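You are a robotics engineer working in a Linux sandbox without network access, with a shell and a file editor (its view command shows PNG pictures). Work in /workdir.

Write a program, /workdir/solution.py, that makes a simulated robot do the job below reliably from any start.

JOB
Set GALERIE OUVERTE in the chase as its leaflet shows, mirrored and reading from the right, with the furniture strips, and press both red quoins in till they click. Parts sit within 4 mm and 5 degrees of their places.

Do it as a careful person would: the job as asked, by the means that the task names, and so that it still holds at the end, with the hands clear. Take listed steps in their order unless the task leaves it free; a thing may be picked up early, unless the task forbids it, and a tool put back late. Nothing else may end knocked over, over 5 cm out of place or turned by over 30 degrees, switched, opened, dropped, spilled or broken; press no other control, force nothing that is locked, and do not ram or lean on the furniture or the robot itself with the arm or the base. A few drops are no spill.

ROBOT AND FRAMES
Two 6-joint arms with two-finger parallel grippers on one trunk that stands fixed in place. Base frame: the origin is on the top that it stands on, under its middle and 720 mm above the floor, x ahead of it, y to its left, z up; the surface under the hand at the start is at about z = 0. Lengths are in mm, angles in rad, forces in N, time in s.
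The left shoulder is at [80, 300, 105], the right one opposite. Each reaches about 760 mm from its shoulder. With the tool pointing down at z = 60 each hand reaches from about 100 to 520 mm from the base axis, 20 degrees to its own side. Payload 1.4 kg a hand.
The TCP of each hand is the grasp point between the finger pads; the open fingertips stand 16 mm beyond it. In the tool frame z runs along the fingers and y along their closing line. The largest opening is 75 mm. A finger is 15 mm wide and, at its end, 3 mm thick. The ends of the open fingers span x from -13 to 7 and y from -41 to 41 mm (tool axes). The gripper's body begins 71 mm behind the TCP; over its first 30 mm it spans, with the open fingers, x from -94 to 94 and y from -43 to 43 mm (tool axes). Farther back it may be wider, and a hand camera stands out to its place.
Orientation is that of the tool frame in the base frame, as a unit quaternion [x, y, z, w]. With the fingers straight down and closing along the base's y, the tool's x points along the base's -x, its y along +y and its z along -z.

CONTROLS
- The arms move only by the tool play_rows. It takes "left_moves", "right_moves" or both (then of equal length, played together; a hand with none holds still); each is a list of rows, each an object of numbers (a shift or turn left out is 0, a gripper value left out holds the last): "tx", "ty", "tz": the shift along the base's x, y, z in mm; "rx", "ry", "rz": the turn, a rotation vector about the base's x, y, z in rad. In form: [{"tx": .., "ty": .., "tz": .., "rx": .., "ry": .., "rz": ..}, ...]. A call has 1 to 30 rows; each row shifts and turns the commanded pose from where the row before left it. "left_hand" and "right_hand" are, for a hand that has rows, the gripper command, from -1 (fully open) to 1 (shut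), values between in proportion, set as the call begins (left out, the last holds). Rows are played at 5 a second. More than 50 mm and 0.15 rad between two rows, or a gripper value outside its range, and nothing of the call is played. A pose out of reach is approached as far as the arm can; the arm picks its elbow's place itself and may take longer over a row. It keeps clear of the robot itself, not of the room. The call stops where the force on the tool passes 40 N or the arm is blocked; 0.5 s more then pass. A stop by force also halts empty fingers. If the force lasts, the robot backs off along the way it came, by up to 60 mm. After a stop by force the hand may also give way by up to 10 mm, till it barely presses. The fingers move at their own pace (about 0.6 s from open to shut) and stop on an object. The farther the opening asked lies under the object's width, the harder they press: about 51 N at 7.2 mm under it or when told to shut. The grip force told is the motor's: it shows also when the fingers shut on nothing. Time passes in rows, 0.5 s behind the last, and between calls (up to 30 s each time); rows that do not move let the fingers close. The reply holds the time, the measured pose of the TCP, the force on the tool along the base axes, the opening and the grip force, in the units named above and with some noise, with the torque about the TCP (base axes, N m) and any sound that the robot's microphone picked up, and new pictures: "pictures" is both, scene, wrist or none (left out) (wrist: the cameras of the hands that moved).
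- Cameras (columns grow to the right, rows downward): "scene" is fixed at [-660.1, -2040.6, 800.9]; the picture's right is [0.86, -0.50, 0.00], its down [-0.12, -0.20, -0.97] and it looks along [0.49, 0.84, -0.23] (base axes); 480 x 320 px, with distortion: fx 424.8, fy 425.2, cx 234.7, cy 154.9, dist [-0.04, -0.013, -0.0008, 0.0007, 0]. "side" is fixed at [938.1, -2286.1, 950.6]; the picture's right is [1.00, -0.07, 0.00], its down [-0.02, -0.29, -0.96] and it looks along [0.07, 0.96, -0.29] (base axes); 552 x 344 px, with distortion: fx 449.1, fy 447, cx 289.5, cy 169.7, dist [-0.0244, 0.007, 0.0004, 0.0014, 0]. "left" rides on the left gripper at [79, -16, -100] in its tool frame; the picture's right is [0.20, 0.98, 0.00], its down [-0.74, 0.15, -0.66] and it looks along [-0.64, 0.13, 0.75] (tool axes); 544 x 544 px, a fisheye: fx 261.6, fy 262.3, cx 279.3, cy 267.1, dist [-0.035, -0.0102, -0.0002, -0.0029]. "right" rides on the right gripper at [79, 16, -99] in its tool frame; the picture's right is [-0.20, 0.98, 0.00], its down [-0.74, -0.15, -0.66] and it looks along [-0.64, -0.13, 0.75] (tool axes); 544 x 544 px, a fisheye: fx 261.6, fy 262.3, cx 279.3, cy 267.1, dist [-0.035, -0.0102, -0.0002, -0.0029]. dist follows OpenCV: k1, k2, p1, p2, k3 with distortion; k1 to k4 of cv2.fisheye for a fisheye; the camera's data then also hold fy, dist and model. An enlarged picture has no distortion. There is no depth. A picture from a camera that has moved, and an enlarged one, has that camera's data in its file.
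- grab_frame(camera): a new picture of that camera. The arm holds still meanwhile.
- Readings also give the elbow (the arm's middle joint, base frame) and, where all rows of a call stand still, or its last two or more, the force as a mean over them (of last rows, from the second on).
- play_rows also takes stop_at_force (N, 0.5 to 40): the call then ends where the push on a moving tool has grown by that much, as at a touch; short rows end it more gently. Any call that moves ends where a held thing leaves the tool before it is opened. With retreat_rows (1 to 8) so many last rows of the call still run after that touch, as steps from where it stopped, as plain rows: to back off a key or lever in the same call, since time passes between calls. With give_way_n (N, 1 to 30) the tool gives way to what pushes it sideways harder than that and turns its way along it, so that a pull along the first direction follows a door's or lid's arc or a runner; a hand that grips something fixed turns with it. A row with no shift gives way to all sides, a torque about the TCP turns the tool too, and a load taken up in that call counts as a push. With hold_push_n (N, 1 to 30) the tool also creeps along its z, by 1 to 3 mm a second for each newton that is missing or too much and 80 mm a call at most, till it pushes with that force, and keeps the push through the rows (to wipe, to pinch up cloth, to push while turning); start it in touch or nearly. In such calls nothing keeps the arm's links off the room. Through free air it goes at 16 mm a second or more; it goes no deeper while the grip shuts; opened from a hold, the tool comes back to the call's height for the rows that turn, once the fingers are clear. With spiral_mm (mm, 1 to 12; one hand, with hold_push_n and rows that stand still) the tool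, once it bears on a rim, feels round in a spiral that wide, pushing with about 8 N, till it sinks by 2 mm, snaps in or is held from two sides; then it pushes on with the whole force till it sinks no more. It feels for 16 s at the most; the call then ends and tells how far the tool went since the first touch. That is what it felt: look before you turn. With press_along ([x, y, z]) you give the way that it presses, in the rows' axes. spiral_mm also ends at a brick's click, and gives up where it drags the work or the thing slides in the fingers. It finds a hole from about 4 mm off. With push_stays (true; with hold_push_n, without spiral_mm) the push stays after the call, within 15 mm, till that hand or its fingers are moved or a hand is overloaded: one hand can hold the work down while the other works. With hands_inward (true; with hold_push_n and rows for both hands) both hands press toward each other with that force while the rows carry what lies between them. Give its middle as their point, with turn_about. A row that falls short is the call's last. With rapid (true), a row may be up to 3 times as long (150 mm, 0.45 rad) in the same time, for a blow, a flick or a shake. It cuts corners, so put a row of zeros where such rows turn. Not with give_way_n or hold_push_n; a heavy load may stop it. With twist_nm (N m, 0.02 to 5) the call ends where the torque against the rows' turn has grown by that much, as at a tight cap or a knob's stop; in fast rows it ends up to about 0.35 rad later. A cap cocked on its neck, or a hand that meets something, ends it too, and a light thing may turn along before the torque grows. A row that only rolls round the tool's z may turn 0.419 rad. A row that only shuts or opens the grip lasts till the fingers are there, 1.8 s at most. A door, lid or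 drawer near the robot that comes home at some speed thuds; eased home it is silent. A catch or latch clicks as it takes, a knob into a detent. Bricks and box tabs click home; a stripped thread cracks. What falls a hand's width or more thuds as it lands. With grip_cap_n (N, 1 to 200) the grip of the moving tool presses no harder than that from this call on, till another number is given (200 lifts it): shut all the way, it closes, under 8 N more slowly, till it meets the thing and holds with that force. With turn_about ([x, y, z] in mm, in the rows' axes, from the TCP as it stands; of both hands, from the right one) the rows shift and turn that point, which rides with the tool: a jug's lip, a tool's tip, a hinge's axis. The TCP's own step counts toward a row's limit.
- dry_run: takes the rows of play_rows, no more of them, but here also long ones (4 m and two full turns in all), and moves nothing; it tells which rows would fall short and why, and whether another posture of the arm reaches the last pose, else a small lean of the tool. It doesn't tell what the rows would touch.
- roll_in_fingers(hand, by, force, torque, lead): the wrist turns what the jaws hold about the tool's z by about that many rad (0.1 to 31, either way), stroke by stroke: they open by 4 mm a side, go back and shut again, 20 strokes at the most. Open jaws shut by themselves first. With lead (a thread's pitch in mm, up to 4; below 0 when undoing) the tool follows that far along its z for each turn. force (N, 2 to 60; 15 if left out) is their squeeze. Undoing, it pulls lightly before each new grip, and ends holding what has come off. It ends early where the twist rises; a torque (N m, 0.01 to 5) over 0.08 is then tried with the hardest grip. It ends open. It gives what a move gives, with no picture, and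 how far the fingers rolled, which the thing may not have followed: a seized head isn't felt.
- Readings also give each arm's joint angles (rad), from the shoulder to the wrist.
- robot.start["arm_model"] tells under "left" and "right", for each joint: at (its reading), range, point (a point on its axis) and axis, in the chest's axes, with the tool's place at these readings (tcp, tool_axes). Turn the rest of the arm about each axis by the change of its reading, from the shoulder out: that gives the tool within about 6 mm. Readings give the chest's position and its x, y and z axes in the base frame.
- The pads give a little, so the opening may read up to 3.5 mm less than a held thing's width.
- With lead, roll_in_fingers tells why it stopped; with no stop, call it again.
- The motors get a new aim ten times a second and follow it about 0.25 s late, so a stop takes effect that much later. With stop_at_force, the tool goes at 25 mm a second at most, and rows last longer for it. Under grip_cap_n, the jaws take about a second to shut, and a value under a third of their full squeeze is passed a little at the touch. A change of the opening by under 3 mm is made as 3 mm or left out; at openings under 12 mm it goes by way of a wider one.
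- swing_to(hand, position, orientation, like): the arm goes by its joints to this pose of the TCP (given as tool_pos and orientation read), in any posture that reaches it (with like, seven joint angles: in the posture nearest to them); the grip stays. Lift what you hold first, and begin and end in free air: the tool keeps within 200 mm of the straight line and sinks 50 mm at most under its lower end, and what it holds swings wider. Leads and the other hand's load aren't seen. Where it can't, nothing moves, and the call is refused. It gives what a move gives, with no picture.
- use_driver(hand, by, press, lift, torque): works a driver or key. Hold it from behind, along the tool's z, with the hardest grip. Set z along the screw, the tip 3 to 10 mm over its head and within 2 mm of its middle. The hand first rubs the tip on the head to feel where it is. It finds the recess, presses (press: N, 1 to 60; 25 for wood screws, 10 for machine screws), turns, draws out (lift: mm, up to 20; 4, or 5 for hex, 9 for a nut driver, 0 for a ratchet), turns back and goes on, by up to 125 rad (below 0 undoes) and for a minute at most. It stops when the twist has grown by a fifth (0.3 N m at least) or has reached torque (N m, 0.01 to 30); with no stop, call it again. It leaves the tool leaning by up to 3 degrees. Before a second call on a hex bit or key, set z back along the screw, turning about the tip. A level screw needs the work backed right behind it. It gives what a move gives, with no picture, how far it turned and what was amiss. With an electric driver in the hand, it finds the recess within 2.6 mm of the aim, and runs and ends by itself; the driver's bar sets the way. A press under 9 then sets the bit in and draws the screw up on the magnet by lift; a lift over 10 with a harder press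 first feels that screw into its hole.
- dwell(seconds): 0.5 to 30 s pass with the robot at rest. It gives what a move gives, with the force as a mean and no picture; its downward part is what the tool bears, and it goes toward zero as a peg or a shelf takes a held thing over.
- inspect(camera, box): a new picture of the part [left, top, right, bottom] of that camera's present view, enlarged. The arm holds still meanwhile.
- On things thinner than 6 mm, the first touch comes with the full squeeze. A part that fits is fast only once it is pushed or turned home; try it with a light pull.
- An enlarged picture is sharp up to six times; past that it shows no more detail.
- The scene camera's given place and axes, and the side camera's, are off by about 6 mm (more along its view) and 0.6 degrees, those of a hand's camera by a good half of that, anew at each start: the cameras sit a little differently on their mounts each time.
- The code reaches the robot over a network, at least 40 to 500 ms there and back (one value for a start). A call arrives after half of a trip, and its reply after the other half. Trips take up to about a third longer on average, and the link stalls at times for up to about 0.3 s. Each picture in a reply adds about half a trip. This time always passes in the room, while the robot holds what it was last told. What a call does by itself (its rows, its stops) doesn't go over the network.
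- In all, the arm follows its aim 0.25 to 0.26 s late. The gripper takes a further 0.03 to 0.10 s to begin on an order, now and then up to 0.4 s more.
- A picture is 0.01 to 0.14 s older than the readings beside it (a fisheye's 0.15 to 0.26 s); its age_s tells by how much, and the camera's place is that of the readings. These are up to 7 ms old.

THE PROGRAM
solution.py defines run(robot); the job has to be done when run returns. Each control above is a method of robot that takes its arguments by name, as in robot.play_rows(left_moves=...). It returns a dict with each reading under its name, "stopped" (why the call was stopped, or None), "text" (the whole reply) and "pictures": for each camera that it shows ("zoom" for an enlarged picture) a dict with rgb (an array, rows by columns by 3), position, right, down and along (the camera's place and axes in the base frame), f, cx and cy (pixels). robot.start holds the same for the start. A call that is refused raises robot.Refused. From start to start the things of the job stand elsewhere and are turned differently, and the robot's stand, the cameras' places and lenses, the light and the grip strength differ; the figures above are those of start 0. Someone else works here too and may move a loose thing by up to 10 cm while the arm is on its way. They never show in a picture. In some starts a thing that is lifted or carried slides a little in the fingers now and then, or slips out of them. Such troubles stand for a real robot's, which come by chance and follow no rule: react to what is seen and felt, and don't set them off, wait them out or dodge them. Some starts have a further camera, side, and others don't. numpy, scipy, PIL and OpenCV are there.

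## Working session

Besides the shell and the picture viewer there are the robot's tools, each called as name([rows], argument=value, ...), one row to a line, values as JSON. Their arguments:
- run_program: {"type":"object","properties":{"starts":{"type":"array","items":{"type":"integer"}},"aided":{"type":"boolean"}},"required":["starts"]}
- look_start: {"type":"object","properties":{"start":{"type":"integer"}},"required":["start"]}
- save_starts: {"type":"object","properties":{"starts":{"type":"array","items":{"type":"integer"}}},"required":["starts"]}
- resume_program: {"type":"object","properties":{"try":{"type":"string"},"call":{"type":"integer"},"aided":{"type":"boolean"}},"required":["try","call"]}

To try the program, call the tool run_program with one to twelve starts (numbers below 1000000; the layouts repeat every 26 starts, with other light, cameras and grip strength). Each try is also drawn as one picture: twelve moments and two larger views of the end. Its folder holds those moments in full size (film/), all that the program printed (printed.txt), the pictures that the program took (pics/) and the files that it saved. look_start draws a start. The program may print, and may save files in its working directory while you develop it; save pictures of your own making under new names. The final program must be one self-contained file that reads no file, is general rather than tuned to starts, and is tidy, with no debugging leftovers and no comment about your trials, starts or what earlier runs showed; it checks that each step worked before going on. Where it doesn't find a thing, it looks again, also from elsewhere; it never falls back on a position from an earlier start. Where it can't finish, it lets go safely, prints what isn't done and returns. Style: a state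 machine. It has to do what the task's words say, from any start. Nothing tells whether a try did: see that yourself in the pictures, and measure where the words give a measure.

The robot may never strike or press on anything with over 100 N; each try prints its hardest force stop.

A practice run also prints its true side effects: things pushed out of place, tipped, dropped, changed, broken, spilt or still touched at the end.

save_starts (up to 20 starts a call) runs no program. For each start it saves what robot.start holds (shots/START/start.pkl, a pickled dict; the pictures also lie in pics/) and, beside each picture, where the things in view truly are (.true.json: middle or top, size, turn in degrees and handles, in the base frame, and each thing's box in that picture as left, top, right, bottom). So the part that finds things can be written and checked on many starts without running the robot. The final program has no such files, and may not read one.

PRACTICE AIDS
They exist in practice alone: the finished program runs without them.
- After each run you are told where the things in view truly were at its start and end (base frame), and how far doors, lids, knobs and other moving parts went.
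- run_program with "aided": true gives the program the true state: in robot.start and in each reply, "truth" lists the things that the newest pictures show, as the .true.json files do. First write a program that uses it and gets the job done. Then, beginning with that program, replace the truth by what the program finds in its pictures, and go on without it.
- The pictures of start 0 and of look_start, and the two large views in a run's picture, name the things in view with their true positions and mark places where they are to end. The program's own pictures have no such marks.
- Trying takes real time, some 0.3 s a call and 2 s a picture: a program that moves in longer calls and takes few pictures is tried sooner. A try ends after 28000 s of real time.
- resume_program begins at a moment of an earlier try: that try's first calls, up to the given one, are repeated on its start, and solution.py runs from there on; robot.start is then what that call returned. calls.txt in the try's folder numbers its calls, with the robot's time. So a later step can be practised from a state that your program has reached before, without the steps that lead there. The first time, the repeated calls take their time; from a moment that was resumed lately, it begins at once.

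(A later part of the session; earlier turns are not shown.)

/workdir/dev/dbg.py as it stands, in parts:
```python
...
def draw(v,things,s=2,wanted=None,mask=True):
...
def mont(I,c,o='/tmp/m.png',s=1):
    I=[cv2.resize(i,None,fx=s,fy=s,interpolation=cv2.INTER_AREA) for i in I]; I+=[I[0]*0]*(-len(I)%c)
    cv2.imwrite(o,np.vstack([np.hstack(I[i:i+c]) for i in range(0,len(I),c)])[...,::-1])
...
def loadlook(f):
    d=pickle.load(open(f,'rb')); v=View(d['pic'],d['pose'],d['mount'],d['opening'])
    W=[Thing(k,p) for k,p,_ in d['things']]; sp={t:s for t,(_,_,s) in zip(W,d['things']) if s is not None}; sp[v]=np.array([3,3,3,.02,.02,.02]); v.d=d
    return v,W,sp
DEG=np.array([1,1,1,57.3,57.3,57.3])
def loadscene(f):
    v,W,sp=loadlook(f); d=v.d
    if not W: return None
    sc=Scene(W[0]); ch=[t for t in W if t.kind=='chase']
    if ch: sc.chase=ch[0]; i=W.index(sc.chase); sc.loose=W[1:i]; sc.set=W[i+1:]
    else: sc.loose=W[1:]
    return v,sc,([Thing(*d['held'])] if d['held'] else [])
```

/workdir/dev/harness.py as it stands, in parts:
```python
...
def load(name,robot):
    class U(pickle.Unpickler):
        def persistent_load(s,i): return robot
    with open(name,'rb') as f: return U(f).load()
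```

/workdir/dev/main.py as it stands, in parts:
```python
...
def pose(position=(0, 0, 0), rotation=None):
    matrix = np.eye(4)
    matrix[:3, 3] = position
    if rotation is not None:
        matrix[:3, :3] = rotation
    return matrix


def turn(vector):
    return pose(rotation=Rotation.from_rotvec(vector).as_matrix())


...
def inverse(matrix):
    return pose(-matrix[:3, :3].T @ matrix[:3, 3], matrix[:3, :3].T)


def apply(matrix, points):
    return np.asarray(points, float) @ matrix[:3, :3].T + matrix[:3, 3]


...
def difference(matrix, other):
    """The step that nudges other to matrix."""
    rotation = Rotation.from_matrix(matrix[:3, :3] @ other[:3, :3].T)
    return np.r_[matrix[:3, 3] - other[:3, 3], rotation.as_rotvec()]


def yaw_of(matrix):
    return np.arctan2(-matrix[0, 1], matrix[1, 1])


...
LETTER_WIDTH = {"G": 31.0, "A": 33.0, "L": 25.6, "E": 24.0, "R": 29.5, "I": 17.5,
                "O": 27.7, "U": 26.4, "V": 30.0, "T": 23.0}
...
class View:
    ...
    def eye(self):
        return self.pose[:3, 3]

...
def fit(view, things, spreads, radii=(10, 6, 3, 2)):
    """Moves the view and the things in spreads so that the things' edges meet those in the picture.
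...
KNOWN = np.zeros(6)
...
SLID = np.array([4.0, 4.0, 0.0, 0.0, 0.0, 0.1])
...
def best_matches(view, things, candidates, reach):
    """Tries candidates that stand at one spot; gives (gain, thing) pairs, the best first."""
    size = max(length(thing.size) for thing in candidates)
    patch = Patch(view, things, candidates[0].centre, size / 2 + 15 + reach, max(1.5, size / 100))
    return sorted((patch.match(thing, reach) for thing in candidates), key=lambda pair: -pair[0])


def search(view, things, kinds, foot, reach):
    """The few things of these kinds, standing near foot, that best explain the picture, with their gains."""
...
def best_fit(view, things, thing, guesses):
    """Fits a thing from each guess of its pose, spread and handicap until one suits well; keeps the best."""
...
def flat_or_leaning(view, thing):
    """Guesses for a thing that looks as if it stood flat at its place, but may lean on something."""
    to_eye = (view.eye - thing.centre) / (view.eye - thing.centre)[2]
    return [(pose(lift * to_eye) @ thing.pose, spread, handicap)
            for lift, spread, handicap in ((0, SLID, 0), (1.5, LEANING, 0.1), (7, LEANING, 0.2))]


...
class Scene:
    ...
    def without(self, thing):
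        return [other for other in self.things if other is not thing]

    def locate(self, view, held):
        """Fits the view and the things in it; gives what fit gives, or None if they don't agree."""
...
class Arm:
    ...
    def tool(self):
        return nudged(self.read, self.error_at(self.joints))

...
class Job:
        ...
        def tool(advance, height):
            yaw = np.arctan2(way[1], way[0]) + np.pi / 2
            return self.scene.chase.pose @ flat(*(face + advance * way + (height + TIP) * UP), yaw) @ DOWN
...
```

```bash
cd /workdir; grep -n -A32 "== CHOOSE c5[23]" runs/024_start18/log.txt | cut -c1-210 | sed -n 1,60p; echo; grep -n -B8 -A25 "reads otherwise" runs/024_start19/log.txt | cut -c1-210
```

```text
599:== CHOOSE c529 t770 
600-   route left long strip [417.  97.] toolyaw -88 open 39.00000000000004 ('aside', array([367.,  55.]), 45) 0.3s
601-== PICK c529 t770 ('long strip', 16)
602-    travel c530(1) r err [ 1.7  0.7  0.6 -0.2 -0.3  0.2] aim-rd [-1.5 -0.7 -0.5] F [ 0.7  1.3 -0.4] w 0.0
603-    travel c531(1) l err [-0.3 -0.   3.  -0.4 -0.7  0.4] aim-rd [ 0.2  0.  -2.7] F [-0.4  0.8  0.3] w 39.2
604-  look c532 n 510 0.78 innov [ 0.1  0.7 -0.4 -0.1 -0.1  0.1] 0.2s low: ['E 67 0.39']
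605-     unsure long strip [140.42   0.84   0.82] [-0.7  0.8 -0.   0.   0.  -0.1]
606-    creep  c534(2) l err [-0.6  0.7 -1.4 -0.1  0.4  0. ] aim-rd [ 2.4 -1.  -2.7] F [-2.6  1.  -0.4] w 39.2
607-== PUT_ASIDE c535 t780 ('long strip', 16)
608-    travel c537(2) l err [ 0.2  0.6 -0.6  0.   0.2 -0.1] aim-rd [-0.1 -0.6  0.5] F [ 2.  -1.4  0.4] w 15.5
609-  look c538 n 1133 0.85 innov [ 0.7  1.6  0.   0.1  0.3 -0. ] 0.5s low: ['short strip 44 0.41']
610-     held long strip [90.43  0.83  0.81] [-1.2 -1.7  0.7 -1.2  1.1 -0. ]
611-    creep  c544(6) l err [-1.2  0.6  8.9 -0.   0.3  0.1] aim-rd [  6.3  -2.8 -15.9] F [-2.7  0.8  5.1] w 15.5
612-PUT_ASIDE: the long strip doesn't get down to the board
613-== RECOVER c544 t792 ('long strip', 16)
614-== PUT_ASIDE c545 t793 ('long strip', 16)
615-    travel c546(1) l err [-0.1 -0.2  0.5 -0.1  0.1 -0.1] aim-rd [ 0.1  0.2 -0.5] F [ 1.5 -1.5  0.7] w 15.5
616-  look c547 n 1223 0.85 innov [-1.1 -0.5  0.4  0.  -0.1  0.1] 0.5s low: ['short strip 38 0.37']
617-     held long strip [88.56  0.84  0.83] [ 0.4  0.  -0.1 -0.1  1.1  0.1]
618-    creep  c553(6) l err [-0.4 -0.1  9.1 -0.2  0.1 -0. ] aim-rd [  2.9   1.6 -16.2] F [-0.9  0.1  5.4] w 15.5
619-PUT_ASIDE: the long strip doesn't get down to the board
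620-== RECOVER c553 t802 ('long strip', 16)
621-== PUT_ASIDE c554 t804 ('long strip', 16)
622-    travel c555(1) l err [-0.6 -0.4 -0.4  0.   0.1 -0. ] aim-rd [0.5 0.4 0.3] F [-0.5  0.1 -0.7] w 15.5
623-  look c556 n 1230 0.83 innov [ 0.1  0.8 -0.1 -0.   0.   0.1] 0.5s low: ['short strip 43 0.33']
624-     held long strip [88.6   0.83  0.82] [ 0.3  0.  -0.  -0.2  0.9  0. ]
625-    creep  c562(6) l err [-0.6  0.4  9.2  0.  -0.1  0.1] aim-rd [  2.6  -3.  -16.2] F [-2.5  2.4  4.7] w 15.5
626-PUT_ASIDE: the long strip doesn't get down to the board
627-== RECOVER c562 t812 ('long strip', 16)
628-== PUT_ASIDE c563 t814 ('long strip', 16)
629-    travel c564(1) l err [-0.2  0.1 -0.2  0.2  0.   0. ] aim-rd [ 0.2 -0.1  0.2] F [ 0.3  0.9 -0.5] w 15.5
630-  look c565 n 1252 0.82 innov [-0.3  0.3  0.3  0.1 -0.  -0. ] 0.5s low: ['short strip 43 0.36', 'A 34 0.60']
631-     held long strip [87.38  0.84  0.83] [ 0.3  0.  -0.1 -0.2  1.  -0. ]

486-   off slot [ 0.2  0.6 -0.   0.  -0.  -0.1]
487-== CHOOSE c390 t638 
488-   route left U [390. 221.] toolyaw 90 open 64.0 ('aside', array([295.,  53.]), -45) 0.6s
489-== PICK c390 t638 ('U', 10)
490-    travel c391(1) r err [ 0.4 -0.2  1.2 -0.  -0.5  0.2] aim-rd [-0.3  0.1 -1.2] F [-0.1  0.2 -0.3] w 0.0
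491-    travel c392(1) l err [-0.5  1.   2.8 -0.   0.2 -0.3] aim-rd [ 0.4 -0.9 -2.5] F [-1.5  0.7  0.1] w 64.4
492-  look c393 n 526 0.81 innov [ 0.8  2.1  0.2 -0.1  0.2  0.1] 0.2s low: []
493-     unsure U [91.15  0.65  0.52] [ 1.   0.3 -0.  -0.   0.  -1.2]
494:PICK: what was taken for an upright U reads otherwise
495-== RECOVER c393 t648 ('U', 10)
496-    travel c394(1) l err [ 0.1  0.2 -0.9  0.2  0.2  0.3] aim-rd [-0.  -0.1  0.8] F [-1.5  1.  -2.2] w 74.9
497-  look c395 n 760 0.87 innov [0.1 0.4 0.1 0.1 0.2 0.1] 0.1s low: []
498-== CHOOSE c395 t651 
499-== SURVEY c395 t651 ('U', 10)
500-    travel c396(1) l err [-0.1 -1.6  0.9 -0.4  0.4  0.2] aim-rd [ 0.1  1.4 -0.7] F [ 1.9 -0.3  1.6] w 74.9
501-    travel c397(1) r err [-1.   0.7 -0.  -0.1  0.6  0.2] aim-rd [ 0.9 -0.7  0.1] F [-0.8  0.9 -1.6] w 74.9
502-  look c398 n 1146 0.93 innov [-0.7 -0.1 -0.   0.3  0.1  0. ] 0.3s low: ['E 52 0.59']
503-    travel c399(1) r err [-0.  -0.9  1.8 -0.1 -0.6 -0.1] aim-rd [-0.   0.9 -1.7] F [-3.5 -0.2 -1.6] w 74.9
504-  look c400 n 514 0.99 innov [ 0.2 -2.  -0.2 -0.   0.1 -0.2] 0.2s low: []
505-    travel c401(1) r err [-0.9 -1.7  1.7 -0.1  0.2 -0.1] aim-rd [ 0.7  1.5 -1.5] F [ 1.8 -0.6  0.7] w 74.9
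506-  look c402 n 1242 0.96 innov [-0.1 -0.7  0.4 -0.1 -0.   0. ] 0.4s low: []
507-    travel c403(1) r err [-0.  -0.9 -0.3 -0.5  0.5 -0.2] aim-rd [0.  0.8 0.4] F [1.9 1.1 0.5] w 74.9
508-  look c404 n 1820 0.90 innov [-0.   0.4  0.1  0.  -0.1  0. ] 0.4s low: []
509-    travel c405(1) r err [-0.4  1.   0.8  0.   0.5  0. ] aim-rd [ 0.4 -0.9 -0.6] F [1.7 0.9 0. ] w 74.9
510-    travel c406(1) l err [-1.4  0.6 -0.  -0.1  0.8 -0.6] aim-rd [ 1.2 -0.5  0.1] F [ 0.8  0.2 -0.5] w 74.9
511-  look c407 n 927 0.87 innov [0.2 0.3 0.5 0.1 0.1 0.1] 0.2s low: ['E 45 0.40']
512-    travel c408(1) l err [-0.4 -2.4  3.2 -0.4 -0.2  0. ] aim-rd [ 0.3  2.2 -2.8] F [-2.2  0.5 -1.4] w 74.9
513-  look c409 n 690 0.91 innov [-0.6 -1.7  0.2  0.   0.1 -0.2] 0.1s low: ['O 91 0.60']
514-    travel c410(1) l err [ 0.2  0.9  2.3 -0.  -0.5 -0.1] aim-rd [-0.2 -0.8 -2. ] F [-1.1  1.5 -0.3] w 74.9
515-  look c411 n 1051 0.85 innov [ 0.7  1.1 -0.7  0.1  0.   0.1] 0.3s low: ['I 49 0.58', 'E 85 0.58']
516-    travel c412(1) l err [ 1.   0.1 -1.3  0.4  0.2 -0.2] aim-rd [-0.9 -0.1  1.2] F [ 2.4 -1.3  1.1] w 74.9
517-  look c413 n 1672 0.76 innov [ 0.2 -0.2  0.2 -0.   0.  -0.1] 2.1s low: ['O 83 0.54', 'G 50 0.60', 'E 61 0.53', 'R 53 0.58', 'O 77 0.46']
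518-== CHOOSE c413 t679 
519-== SURVEY c413 t679 ('U', 10)
```

```bash
cd /workdir/runs; python3 - <<'E'
import cv2,numpy as np
a=cv2.imread('024_start18/v547.jpg'); b=cv2.imread('024_start19/v393.jpg')
cv2.imwrite('/tmp/m.png',np.hstack([a,b]))
E
ls 024_start18/film 024_start18/pics | head -30; sed -n 540,548p 024_start18/calls.txt | cut -c1-200
```

```text
024_start18/film:
00_0s.png
01_50s.png
02_91s.png
03_116s.png
04_167s.png
05_234s.png
06_327s.png
07_452s.png
08_620s.png
09_727s.png
10_850s.png
11_960s.png

024_start18/pics:
000_left.json
000_left.png
000_right.json
000_right.png
000_scene.json
000_scene.png
000_side.json
000_side.png
002_right.json
002_right.png
004_left.json
004_left.png
007_right.json
007_right.png
010_right.json
540 787.4 s play_rows
541 788.5 s play_rows
542 789.5 s play_rows
543 790.6 s play_rows
544 791.6 s play_rows
545 793.2 s play_rows
546 794.4 s play_rows
547 794.5 s grab_frame
548 797.0 s play_rows
```

View /tmp/m.png

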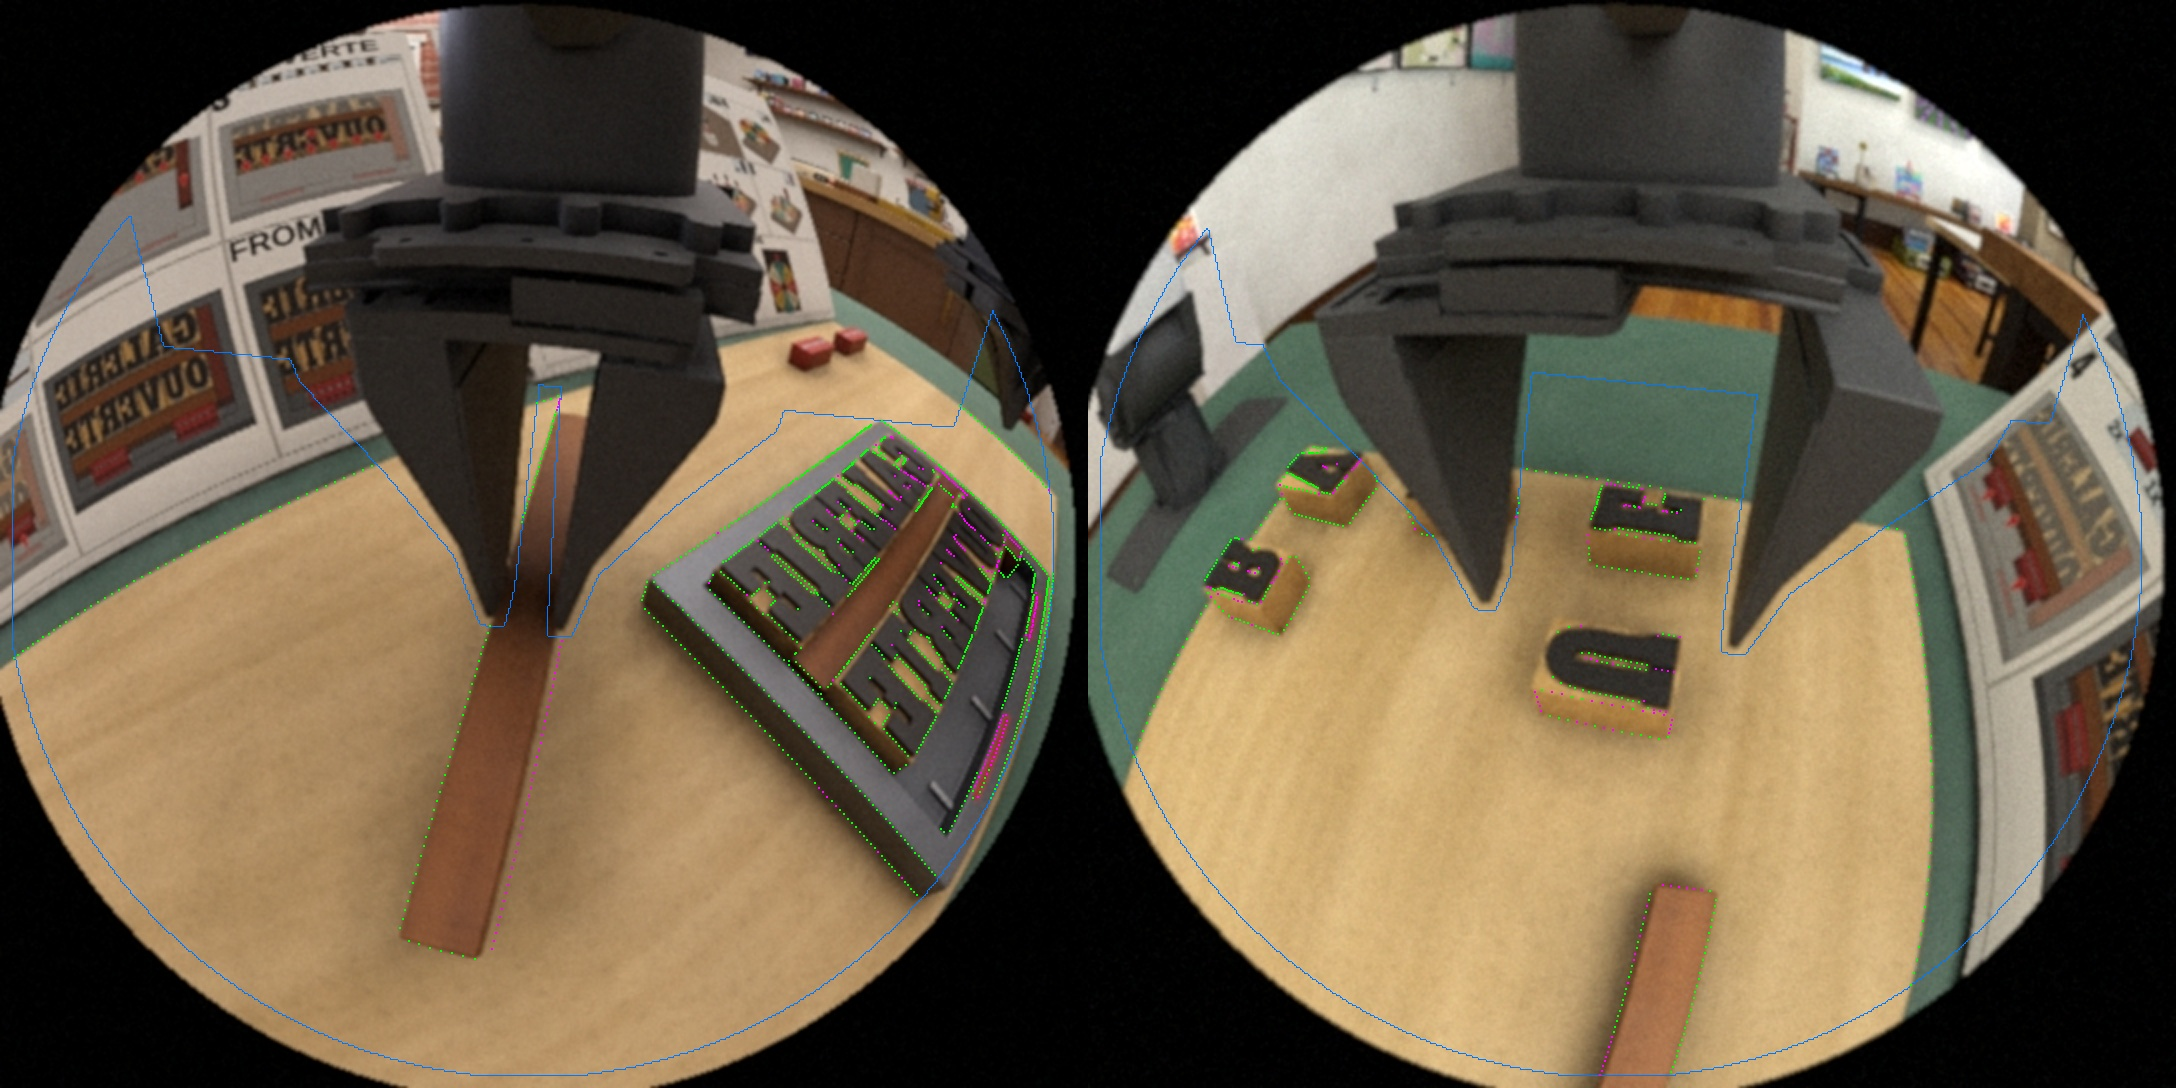

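```bash
cd /workdir/dev; cat > t_18.py <<'E'
from dbg import *
I=[]
for n in (532,538,547,556,673):
    try: v,sc,held=loadscene('../runs/024_start18/l%03d.pkl'%n)
    except Exception as e: print(n,e); continue
    sc.locate(v,held); tool=v.pose@inverse(v.d['mount'])
    print(n,'tool',tool[:3,3],'open',v.d['opening'])
    if not held: continue
    h=held[0]; g0=inverse(tool)@h.pose; print('  grip',g0[:3,3],Rotation.from_matrix(g0[:3,:3]).as_rotvec())
    axes=np.abs(tool[:3,:3]); spread=np.r_[axes@(4,.6,4),axes@(.012,.1,.012)]
    res=[]
    for x in(-14,-7,0,7,14):
      for z in(-4,0,4,8):
        for sw in(-.15,-.07,0,.07,.15):
            h.pose=tool@pose((x,0,z))@turn((0,sw,0))@g0
            f=fit(v,sc.things+[h],{v:KNOWN,h:spread},(6,3,2))[h]
            res.append((f.share+f.both_ways,f,difference(inverse(tool)@h.pose,g0)*DEG,h.pose))
    res.sort(key=lambda r:-r[0])
    for r in res[:6]: print('    ',np.array(r[1]),r[2].round(1),'low corner z %.1f'%apply(r[3],[(0,93,0),(0,-93,0)])[:,2].min(),'mid z %.1f'%r[3][2,3])
    h.pose=res[0][3]; I.append(draw(v,sc.things+[h])[300:1050,300:800])
mont(I,4)
E
python3 t_18.py
```

```text
532 tool [416.42  97.55  71.6 ] open 39.2
538 tool [367.71  57.74  68.57] open 15.5
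  grip [-1.54 -1.58 21.17] [2.22 2.22 0.  ]
     [118.1   1.    1. ] [-0.1  0.2  6.   2.2  0.2  0.2] low corner z 40.8 mid z 41.4
     [89.67  1.    1.  ] [ 0.2  2.1  8.9 -2.6  0.3  0.2] low corner z 37.7 mid z 38.5
     [89.57  1.    1.  ] [ 0.3  2.2  9.3 -2.7  0.8  0.1] low corner z 36.6 mid z 38.1
     [118.3   1.    1. ] [ 0.1  1.1  7.3 -0.   0.8  0.1] low corner z 38.6 mid z 40.1
     [90.75  0.99  0.99] [ 0.1  2.   8.5 -2.6 -0.2  0.3] low corner z 38.8 mid z 38.9
     [119.42   0.99   0.98] [-0.1  0.6  6.1  1.  -0.   0.3] low corner z 41.1 mid z 41.2
547 tool [366.03  57.43  70.73] open 15.5
  grip [-2.39 -0.56 22.27] [ 2.22  2.22 -0.04]
     [89.52  1.    1.  ] [ 1.4  1.2  8.2 -1.8  0.   0.2] low corner z 40.2 mid z 40.3
     [89.65  1.    1.  ] [ 1.6  1.3  8.6 -1.8  0.6  0.1] low corner z 38.9 mid z 39.8
     [89.54  1.    1.  ] [ 1.7  1.4  8.9 -1.9  1.1 -0. ] low corner z 37.8 mid z 39.5
     [118.12   0.99   0.99] [1.3 0.1 6.4 1.  0.4 0.1] low corner z 41.5 mid z 42.1
     [89.62  0.99  0.99] [ 1.4  1.2  8.3 -1.5 -0.3  0.3] low corner z 39.6 mid z 40.2
     [89.94  0.97  0.96] [ 1.9  1.5  9.1 -2.2  2.2 -0.2] low corner z 35.8 mid z 39.3
556 tool [366.68  58.61  69.18] open 15.5
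  grip [-2.14 -2.3  21.74] [-2.21 -2.22  0.07]
     [98.94  1.    1.  ] [ 1.6  3.1  8.3 -2.4  0.8  0.1] low corner z 37.7 mid z 39.2
     [162.81   1.     1.  ] [ 1.6  3.1  8.1 -2.5  0.9  0.1] low corner z 37.8 mid z 39.3
     [117.88   0.99   0.99] [1.5 2.  7.2 1.  0.6 0. ] low corner z 39.2 mid z 40.3
     [89.31  0.99  0.99] [ 1.5  2.9  8.1 -2.   0.   0.2] low corner z 39.2 mid z 39.4
     [97.24  0.84  0.83] [ 2.5  3.2  8.6 -2.5  4.1 -0.5] low corner z 32.1 mid z 38.9
     [84.59  0.83  0.82] [ 0.4 -0.2 -4.  -0.2  0.6  0. ] low corner z 50.4 mid z 51.6
673 tool [367.89  58.08  71.  ] open 15.5
  grip [-0.4  -1.02 21.65] [-2.17 -2.19  0.14]
     [86.84  1.    1.  ] [ 0.9  1.8  8.3 -1.2  0.1  0.1] low corner z 41.1 mid z 41.2
     [97.06  1.    1.  ] [ 0.9  1.9  8.5 -1.1  0.1  0.1] low corner z 40.9 mid z 41.0
     [84.09  1.    1.  ] [ 0.9  2.   8.7 -1.5  0.9 -0. ] low corner z 39.5 mid z 40.8
     [111.16   1.     1.  ] [ 0.8  1.2  6.9 -0.1  1.2 -0.2] low corner z 40.9 mid z 42.5
     [123.95   0.99   0.99] [ 0.6  0.6  5.6  1.1  0.2 -0.1] low corner z 43.8 mid z 43.9
     [112.34   0.99   0.99] [ 0.6  0.8  6.1  0.9  0.7 -0.2] low corner z 42.6 mid z 43.4
```

View /tmp/m.png

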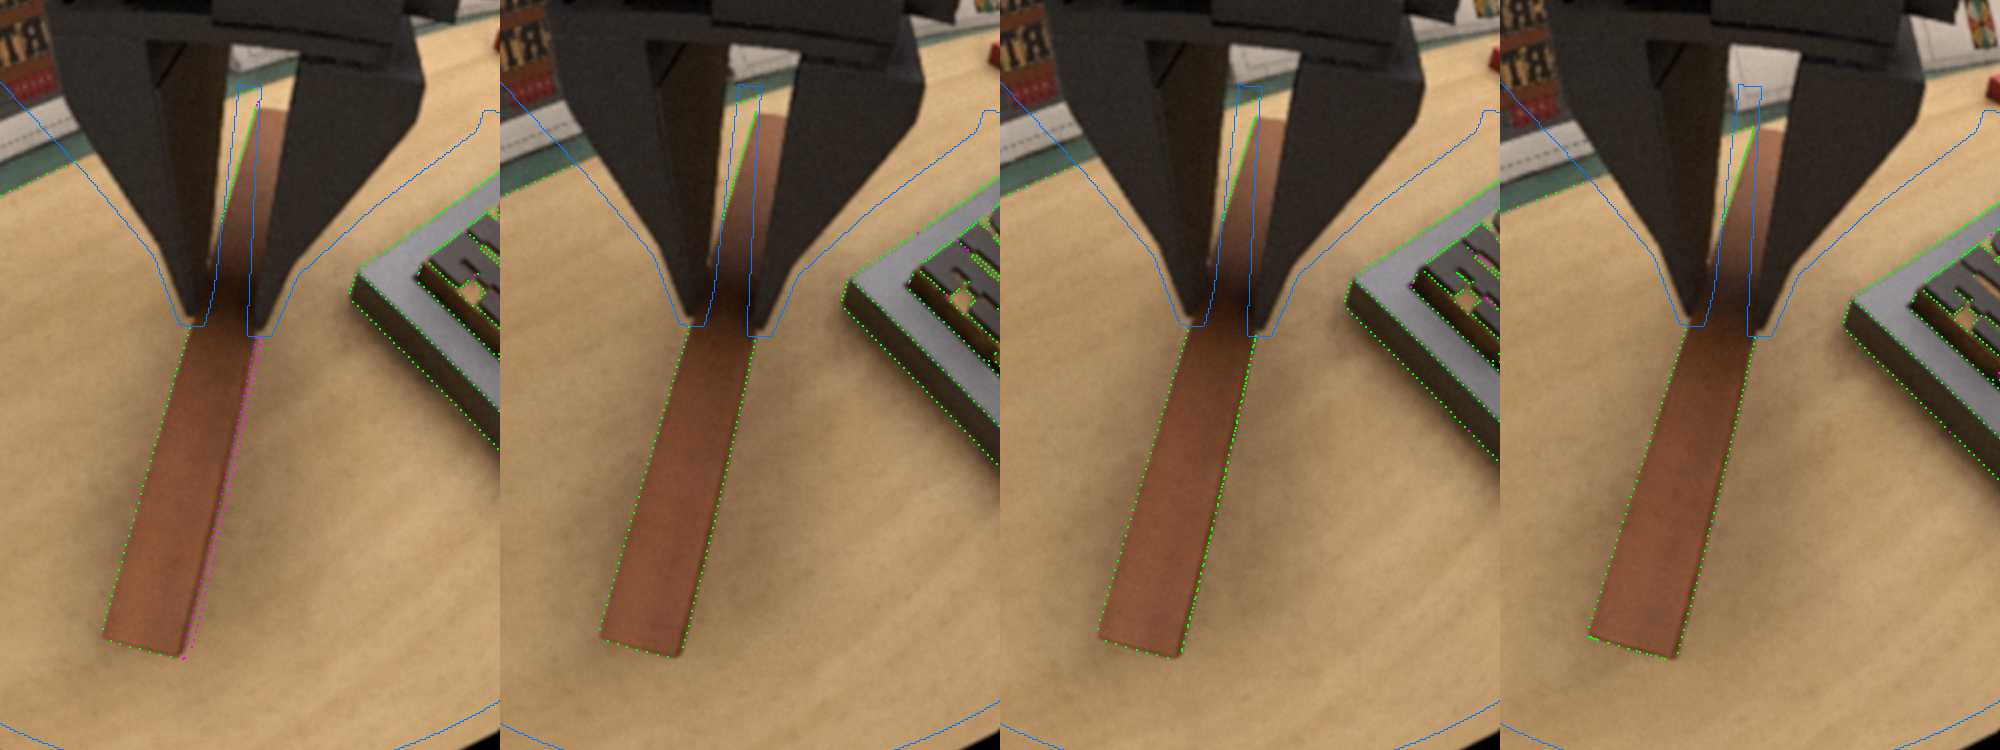

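```bash
cd /workdir/dev; cat > t_19.py <<'E'
from dbg import *
v,sc,held=loadscene('../runs/024_start19/l393.pkl'); f=sc.locate(v,held)
part=[t for t in sc.loose if t.kind=='U'][0]
print(best_fit(v,sc.without(part),part,[(part.pose,SLID,0)]))
W=sc.without(part)
for g,t in search(v,W,list(LETTER_WIDTH),part.pose[:3,3],8):
    f=best_fit(v,W,t,flat_or_leaning(v,t)); print(t.kind,'%.0f'%g,np.array(f),t.pose[:3,3],np.degrees(yaw_of(t.pose)).round())
print('own',best_matches(v,W,[part],3)[0][0])
E
python3 t_19.py; cd ../runs; for d in 022_* 024_*; do echo $d $(grep -c GONE $d/log.txt) $(python3 - $d/log.txt <<'E'
import sys,re
L=open(sys.argv[1]).read().split('\n'); o=[]
for i,l in enumerate(L):
    if l.startswith('== PUT_ASIDE'):
        for m in L[i+1:i+6]:
            if m.startswith('    creep'): o.append(re.findall(r'-?\d+\.?\d*',m.split('err')[1])[2]); break
print(' '.join(o[:9]), '| x12' if False else '', 'checks',sum(l.startswith('== CHECK') for l in L))
E
); done; grep -n -A60 "== SET.*('E', 7)" 024_start19/log.txt | cut -c1-190 | head -48
```

```text
Found(sight=np.float64(91.1477888482664), share=np.float64(0.6535220519968226), both_ways=np.float64(0.5162983154267557))
U 8693 [91.15  0.67  0.53] [390.6  221.11  12.  ] -1.0
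V 7484 [102.02   0.46   0.45] [390.67 221.25  12.  ] -6.0
O 7632 [91.12  0.61  0.61] [390.36 221.37  12.  ] -1.0
U 7382 [104.16   0.43   0.37] [390.84 221.34  12.  ] 179.0
own 8705.3545
022_start3 0 0.5 0.8 1.3 0.4 1.7 1.8 1.9 1.2 checks 36
022_start4 0 -0.2 1.4 0.8 -0.8 3.9 1.3 3. 0.8 checks 36
022_start6 0 -0.7 0.3 1.5 0.4 0.6 1.7 1.4 -0.6 checks 36
022_start7 0 -0.3 0.2 0. 0.9 -0. 1.1 0.9 -0.6 -0.5 checks 37
022_start8 0 -0.5 0.2 1.2 1.2 0.4 1.4 1.1 -0.5 checks 46
022_start9 0 0.5 0.7 1.9 -0.1 2.5 2.3 2.7 1.1 checks 37
024_start10 1 -0.2 -0.1 1. -0.9 -0.7 0.6 0.5 -0.4 checks 37
024_start11 1 -0.3 1.3 1.6 0.4 3.3 2.3 3.1 0.1 checks 36
024_start12 0 0.5 -0.8 1.4 0.1 -0.6 -0.1 0.7 -1.4 0.3 checks 36
024_start13 1 -1.1 1.1 0.8 1.8 0.9 1.5 0.1 0.9 0.1 checks 37
024_start14 0 -0.5 -0.4 1.1 0.4 -0.6 1.3 2.2 -0.5 checks 36
024_start15 0 0.1 0.8 0.9 0.1 1.4 2.1 2.4 -1.1 checks 37
024_start16 0 -0.6 0.2 0.8 0.1 1.1 -0.2 -0.1 0.4 -0.2 checks 36
024_start17 0 0.7 1.1 -0.1 2. 1.5 2.3 2.5 3.3 1. checks 36
024_start18 0 0.6 -0.4 1.4 0.6 2.8 1.6 2.7 8.9 9.1 checks 33
024_start19 1 1.2 -0.2 -0.1 checks 31
321:== SET c257 t442 ('E', 7)
322-    travel c259(2) r err [ 0.5  0.2  3.3  0.6 -0.2  0.2] aim-rd [-0.5 -0.1 -3. ] F [-2.7 -6.1 -0.3] w 41.3
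323-  look c260 n 1046 0.95 innov [ 0.2 -0.6  0.1  0.   0.  -0.1] 0.3s low: []
324-     held E [74.    0.82  0.79] [-0.1 -0.1 -0.2  0.1  2.  -0.1]
325-    creep  c261(1) r err [-1.1  0.3  0.8 -0.8  0.1 -0.1] aim-rd [ 1.1 -0.3 -0.7] F [-2.1 -1.4 -0.9] w 41.3
326-    creep  c262(1) r err [-1.2 -0.8  1.2 -0.6  0.  -0.1] aim-rd [ 1.3  0.9 -1.1] F [ 0.9  0.7 -0.1] w 41.3
327-    creep  c263(1) r err [-1.6  2.5  0.3 -0.1  0.1 -0.1] aim-rd [ 1.7 -2.5 -0.3] F [1.2 2.9 0.1] w 41.3
328-    creep  c264(1) r err [-0.6  2.6  5.   0.5 -0.5 -0. ] aim-rd [ 0.6 -2.6 -5.2] F [1.1 1.1 1.1] w 41.3
329-== CHECK c266 t457 ('E', 7)
330-  look c267 n 898 0.96 innov [-0.7 -0.  -0.4  0.  -0.2  0.2] 0.3s low: []
331-     unsure E [78.22  0.86  0.65] [-0.4  1.9  0.  -0.   0.  -1.3]
332-   off slot [-9.2  2.5  0.   0.  -0.  -1.4]
333-== PUSH c267 t457 ('E', 7)
334-    travel c268(1) r err [0.1 0.6 0.5 0.3 0.3 0.2] aim-rd [-0.1 -0.5 -0.4] F [2.2 2.5 0.1] w 0.0
335-    creep  c270(2) r err [ 0.3 -1.8 -1.5 -0.2  0.1  0. ] aim-rd [ 0.4  1.4 -4.2] F [-5.2 -7.2 -0.5] w 0.0
336-    creep  c271(1) r err [-2.   1.8  2.4  0.3 -0.2  0. ] aim-rd [ 2.  -1.8 -2.5] F [-2.5 -1.8 -0.9] w 0.0
337-    creep  c272(1) r err [ 0.7 -0.1  0.5 -0.4  0.3  0. ] aim-rd [-0.7  0.1 -0.5] F [ 3.5  3.7 -1.6] w 0.0
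338-== CHECK c273 t467 ('E', 7)
339-  look c274 n 1226 0.98 innov [ 0.6  0.3 -0.  -0.   0.  -0.1] 0.4s low: []
340-     unsure E [95.67  0.97  0.95] [ 0.2  0.5 -0.  -0.   0.   0. ]
341-   off slot [ 0.1  3.   0.   0.  -0.   0.1]
342-== PUSH c274 t467 ('E', 7)
343-    travel c275(1) r err [-0.7 -0.8  0.8 -0.4  0.2  0. ] aim-rd [ 0.6  0.7 -0.6] F [1.8 0.8 0. ] w 0.0
344-    creep  c277(2) r err [-0.5 -0.5 -0.6 -0.   0.1  0. ] aim-rd [ 0.5  0.2 -4.9] F [ 0.1 -0.2  1.3] w 0.0
345-    creep  c278(1) r err [-1.6  1.   3.2  0.3 -0.3 -0.1] aim-rd [ 1.6 -1.  -3.3] F [-2.1 -1.2 -1.4] w 0.0
346-    creep  c279(1) r err [-0.3 -0.5 -0.2 -0.3  0.2  0. ] aim-rd [0.3 0.5 0.2] F [2.  1.8 0.6] w 0.0
347-== CHECK c280 t477 ('E', 7)
348-  look c281 n 1228 0.98 innov [-0.  -0.1 -0.   0.   0.1  0. ] 0.4s low: []
349-     unsure E [95.67  0.99  0.97] [ 0.2  0.  -0.  -0.   0.   0.2]
350-   off slot [ 0.1  3.   0.   0.  -0.   0.2]
351-== PUSH c281 t477 ('E', 7)
352-    travel c282(1) r err [-0.9 -0.7  0.8 -0.3  0.2  0.1] aim-rd [ 0.8  0.6 -0.7] F [ 0.4 -0.6 -0.6] w 0.0
353-    creep  c284(2) r err [-0.6 -0.6 -0.4 -0.3  0.1  0.1] aim-rd [ 0.5  0.7 -4.7] F [-1.7 -0.8  1. ] w 0.0
354-    creep  c285(1) r err [-1.3  1.3  3.5  0.3 -0.2 -0.1] aim-rd [ 1.3 -1.3 -3.6] F [-2.9 -3.1  0. ] w 0.0
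355-    creep  c286(1) r err [ 0.7  0.3  0.5 -0.3  0.2 -0.1] aim-rd [-0.7 -0.3 -0.5] F [1.8 1.9 0.6] w 0.0
356-== CHECK c287 t487 ('E', 7)
357-  look c288 n 1225 0.98 innov [ 0.2 -0.2  0.2  0.  -0.   0.1] 0.4s low: []
358-     unsure E [96.67  0.99  0.97] [ 0.1 -0.  -0.  -0.   0.   0. ]
359-   off slot [ 0.1  3.   0.   0.  -0.  -0. ]
360-== PUSH c288 t487 ('E', 7)
361-    travel c289(1) r err [-0.  -0.4  1.2 -0.5  0.3  0.1] aim-rd [ 0.   0.3 -1. ] F [0.9 0.6 0.2] w 0.0
362-    creep  c291(2) r err [-0.4 -0.4 -0.7 -0.2 -0.  -0. ] aim-rd [ 0.4  0.2 -4. ] F [0.5 0.  1.4] w 0.0
363-    creep  c292(1) r err [-1.3  1.4  3.4  0.2 -0.2 -0.1] aim-rd [ 1.3 -1.4 -3.5] F [3.2 6.7 1.7] w 0.0
364-    creep  c293(1) r err [ 0.3 -0.9 -0.1 -0.4  0.3 -0. ] aim-rd [-0.3  0.9  0.2] F [ 1.3  1.7 -0.7] w 0.0
365-== CHECK c294 t497 ('E', 7)
366-  look c295 n 1230 0.98 innov [-0.3  0.2  0.1 -0.1 -0.   0. ] 0.3s low: []
367-     unsure E [95.67  0.96  0.9 ] [ 0.2  0.  -0.  -0.  -0.   0.3]
368-   off slot [ 0.1  3.   0.   0.  -0.   0.3]
```

```bash
cd /workdir/runs; for d in 024_start10 024_start11 024_start13 024_start19; do echo "=== $d"; grep -n -B7 -A6 "GONE" $d/log.txt | cut -c1-150; done
```

```text
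=== 024_start10
370-   route left U [399. 221.] toolyaw 91 open 64.0 ('aside', array([310.,  50.]), -45) 0.5s
371-== PICK c298 t444 ('U', 10)
372-    travel c299(1) r err [-0.9  0.1  1.1  0.2 -0.3  0.1] aim-rd [ 0.7 -0.1 -1. ] F [-2.7  0.6 -2.2] w 0.0
373-    travel c300(1) l err [-0.7  1.3  2.5 -0.3 -0.3 -0. ] aim-rd [ 0.6 -1.1 -2.1] F [2.  0.  0.6] w 64.3
374-  look c301 n 494 0.71 innov [ 0.9  1.7 -0.4 -0.2  0.4  0.2] 1.2s low: ['E 93 0.00']
375-     unsure U [91.49  0.86  0.74] [ 0.6  0.3 -0.  -0.   0.  -0.2]
376-     NEW E [479. 241.  12.] 1
377:     GONE E [399. 287.  12.] [93.  0.  0.]
378-    creep  c303(2) l err [-0.4  0.8 -0.1 -0.2 -0.1 -0.1] aim-rd [ 1.3 -1.5 -3.9] F [0.9 0.4 0.5] w 64.3
379-== PUT_ASIDE c304 t458 ('U', 10)
380-    travel c306(2) l err [-1.3  0.3  1.7 -0.4 -0.4  0.2] aim-rd [ 1.1 -0.2 -1.5] F [-2.1  1.9 -1.2] w 41.4
381-  look c307 n 805 0.89 innov [ 0.1 -0.7  0.3 -0.  -0.1  0. ] 0.2s low: ['long strip 55 0.46']
382-     held U [98.    0.77  0.76] [ 0.1  0.2 -0.4 -0.4  0.6 -0.1]
383-    creep  c309(2) l err [-0.6 -0.7  1.  -0.3  0.  -0. ] aim-rd [ 0.9  1.5 -5.5] F [ 2.8 -2.2  5. ] w 41.4
=== 024_start11
358-   route left U [386. 242.] toolyaw -88 open 64.0 ('aside', array([325.,  46.]), 0) 0.1s
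359-== PICK c300 t493 ('U', 10)
360-    travel c301(1) r err [ 0.5  1.5  1.3 -0.3 -0.4  0.4] aim-rd [-0.5 -1.4 -1.2] F [-1.4 -0.8 -0.7] w 0.0
361-    travel c302(1) l err [-4.1  1.2 -0.7  0.1  0.2  0.3] aim-rd [ 3.7 -0.9  0.6] F [-2.1  0.3 -0.6] w 64.2
362-  look c303 n 690 0.80 innov [ 1.1  1.1  0.4 -0.1  0.2  0.1] 1.3s low: ['V 59 0.00']
363-     unsure U [102.69   0.6    0.54] [ 0.1 -0.5 -0.   0.  -0.   0.3]
364-     NEW V [248. 283.  12.] -2
365:     GONE V [225. 303.  12.] [59.97  0.    0.  ]
366-    creep  c305(2) l err [ 0.1  0.1 -0.3 -0.1 -0.1 -0. ] aim-rd [-0.6 -0.  -3.8] F [0.1 0.8 1.3] w 64.2
367-== PUT_ASIDE c306 t506 ('U', 10)
368-    travel c308(2) l err [-0.  -0.9  0.8 -0.5 -0.3  0.2] aim-rd [-0.1  0.8 -0.7] F [-1.8  2.3 -0.6] w 41.4
369-  look c309 n 725 0.89 innov [ 0.2 -0.2 -0.4  0.1 -0.  -0. ] 0.4s low: ['U 84 0.60']
370-     held U [84.64  0.6   0.48] [ 0.4  0.2 -1.7  0.  -0.1 -0.1]
371-    creep  c315(6) l err [-0.1 -0.5  1.6 -0.1 -0.1 -0.1] aim-rd [-0.8  1.5 -8.6] F [-1.5  2.5  2.8] w 41.4
=== 024_start13
142-   route right A [302.  43.] toolyaw 90 open 64.0 chase 0.0s
143-== PICK c108 t185 ('A', 2)
144-    travel c110(2) l err [ 1.3 -0.5  0.8 -0.3 -0.4  0. ] aim-rd [-1.2  0.5 -0.7] F [ 1.6 -0.3  0. ] w 54.5
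145-    travel c111(1) r err [ 0.7  0.2  1.3  0.4 -0.3 -0.2] aim-rd [-0.7 -0.2 -1.2] F [ -8.6 -12.9  -5.1] w 64.2
146-  look c112 n 625 0.72 innov [-0.6 -0.4 -0.8  0.  -0.3 -0.1] 1.4s low: ['A 105 0.00']
147-     unsure A [105.71   0.     0.  ] [0. 0. 0. 0. 0. 0.]
148-     NEW A [383.  41.  12.] -0
149:     GONE A [302.  43.  12.] [105.71   0.     0.  ]
150-PICK: the A is not where it was
151-== RECOVER c112 t191 ('A', 2)
152-    travel c113(1) r err [-0.3 -0.8 -3.  -0.4  0.3 -0.1] aim-rd [0.3 0.7 2.7] F [1.7 1.3 0.2] w 75.0
153-  look c114 n 859 0.93 innov [-1.4 -0.6 -0.7 -0.4  0.   0.1] 0.2s low: []
154-== CHOOSE c114 t194 
155-   route left A [383.  41.] toolyaw -90 open 56.00000000000001 ('aside', array([303.,  44.]), 0) 0.2s
=== 024_start19
73-== CHOOSE c50 t114 
74-   route right short strip [320.  52.] toolyaw -45 open 39.00000000000003 chase 0.0s
75-== PICK c50 t114 ('short strip', 0)
76-    travel c52(2) l err [ 2.1 -1.4  1.5 -0.4 -0.1  0.1] aim-rd [-1.9  1.2 -1.3] F [ 1.6 -1.8 -0.8] w 29.0
77-    travel c53(1) r err [ 0.2  0.7  3.1  0.4 -0.1 -0.1] aim-rd [-0.2 -0.6 -2.8] F [-1.5 -3.1 -1.1] w 38.8
78-  look c54 n 911 0.76 innov [-0.2 -0.7 -1.1 -0.1 -0.5  0.3] 1.1s low: ['T 40 0.53', 'short strip 182 0.00']
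79-     unsure short strip [182.26   0.     0.  ] [0. 0. 0. 0. 0. 0.]
80:     GONE short strip [320.  52.  12.] [182.26   0.     0.  ]
81-PICK: the short strip is not where it was
82-== RECOVER c54 t122 ('short strip', 0)
83-    travel c55(1) r err [-0.6 -0.3 -3.4 -0.9  0.4 -0.1] aim-rd [0.6 0.2 3.1] F [2.  2.  1.2] w 74.9
84-  look c56 n 1026 0.97 innov [-2.3 -0.2 -0.3 -0.1 -0.   0.2] 1.2s low: []
85-     NEW short strip [320. 141.  12.] 44
86-== CHOOSE c56 t125 
```

```bash
cd /workdir
python3 - <<'E'
import json,glob,collections
c=collections.Counter()
for f in glob.glob('shots/*/pics/*.true.json'):
    d=json.load(open(f))
    L=d if isinstance(d,list) else d.get('things',d)
    for t in L: c[t.get('name')]+=1
print(c)
print(str(L[0])[:500])
E
cd dev; cat > /tmp/lf.py <<'E'
from dbg import *
import glob
fs=sorted(glob.glob('../runs/024_start10/l*.pkl'))
I=[]
for f in fs[:10]:
    v,W,sp=loadlook(f)
    if W and len(I)<6 : 
        print(f,v.eye.round(),W[0].pose[:3,3].round()); I.append(v.picture['rgb'][::-1,::-1])
mont(I,3)
E
cp /tmp/lf.py lf.py; python3 lf.py
```

```text
Counter({'letter e block': 448, 'letter r block': 224, 'iron chase': 112, 'letter g block': 112, 'letter a block': 112, 'letter l block': 112, 'letter i block': 112, 'long furniture strip': 112, 'letter o block': 112, 'letter u block': 112, 'letter v block': 112, 'letter t block': 112})
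{'name': 'iron chase', 'centre': [296.0, -156.0, 20.0], 'size': [234.0, 168.0, 16.0], 'yaw': -89.0, 'tilt': 0, 'foot_top_z': [12.0, 28.0]}
../runs/024_start10/l007.pkl [ 226. -328.  196.] [360. -74.   0.]
../runs/024_start10/l009.pkl [ 332. -330.  194.] [360. -74.   0.]
../runs/024_start10/l011.pkl [ 308. -195.  195.] [360. -74.   0.]
../runs/024_start10/l013.pkl [ 229. -158.  197.] [360. -74.   0.]
../runs/024_start10/l016.pkl [229. 183. 197.] [360. -74.  -0.]
../runs/024_start10/l018.pkl [333. 180. 196.] [360. -74.  -0.]
```

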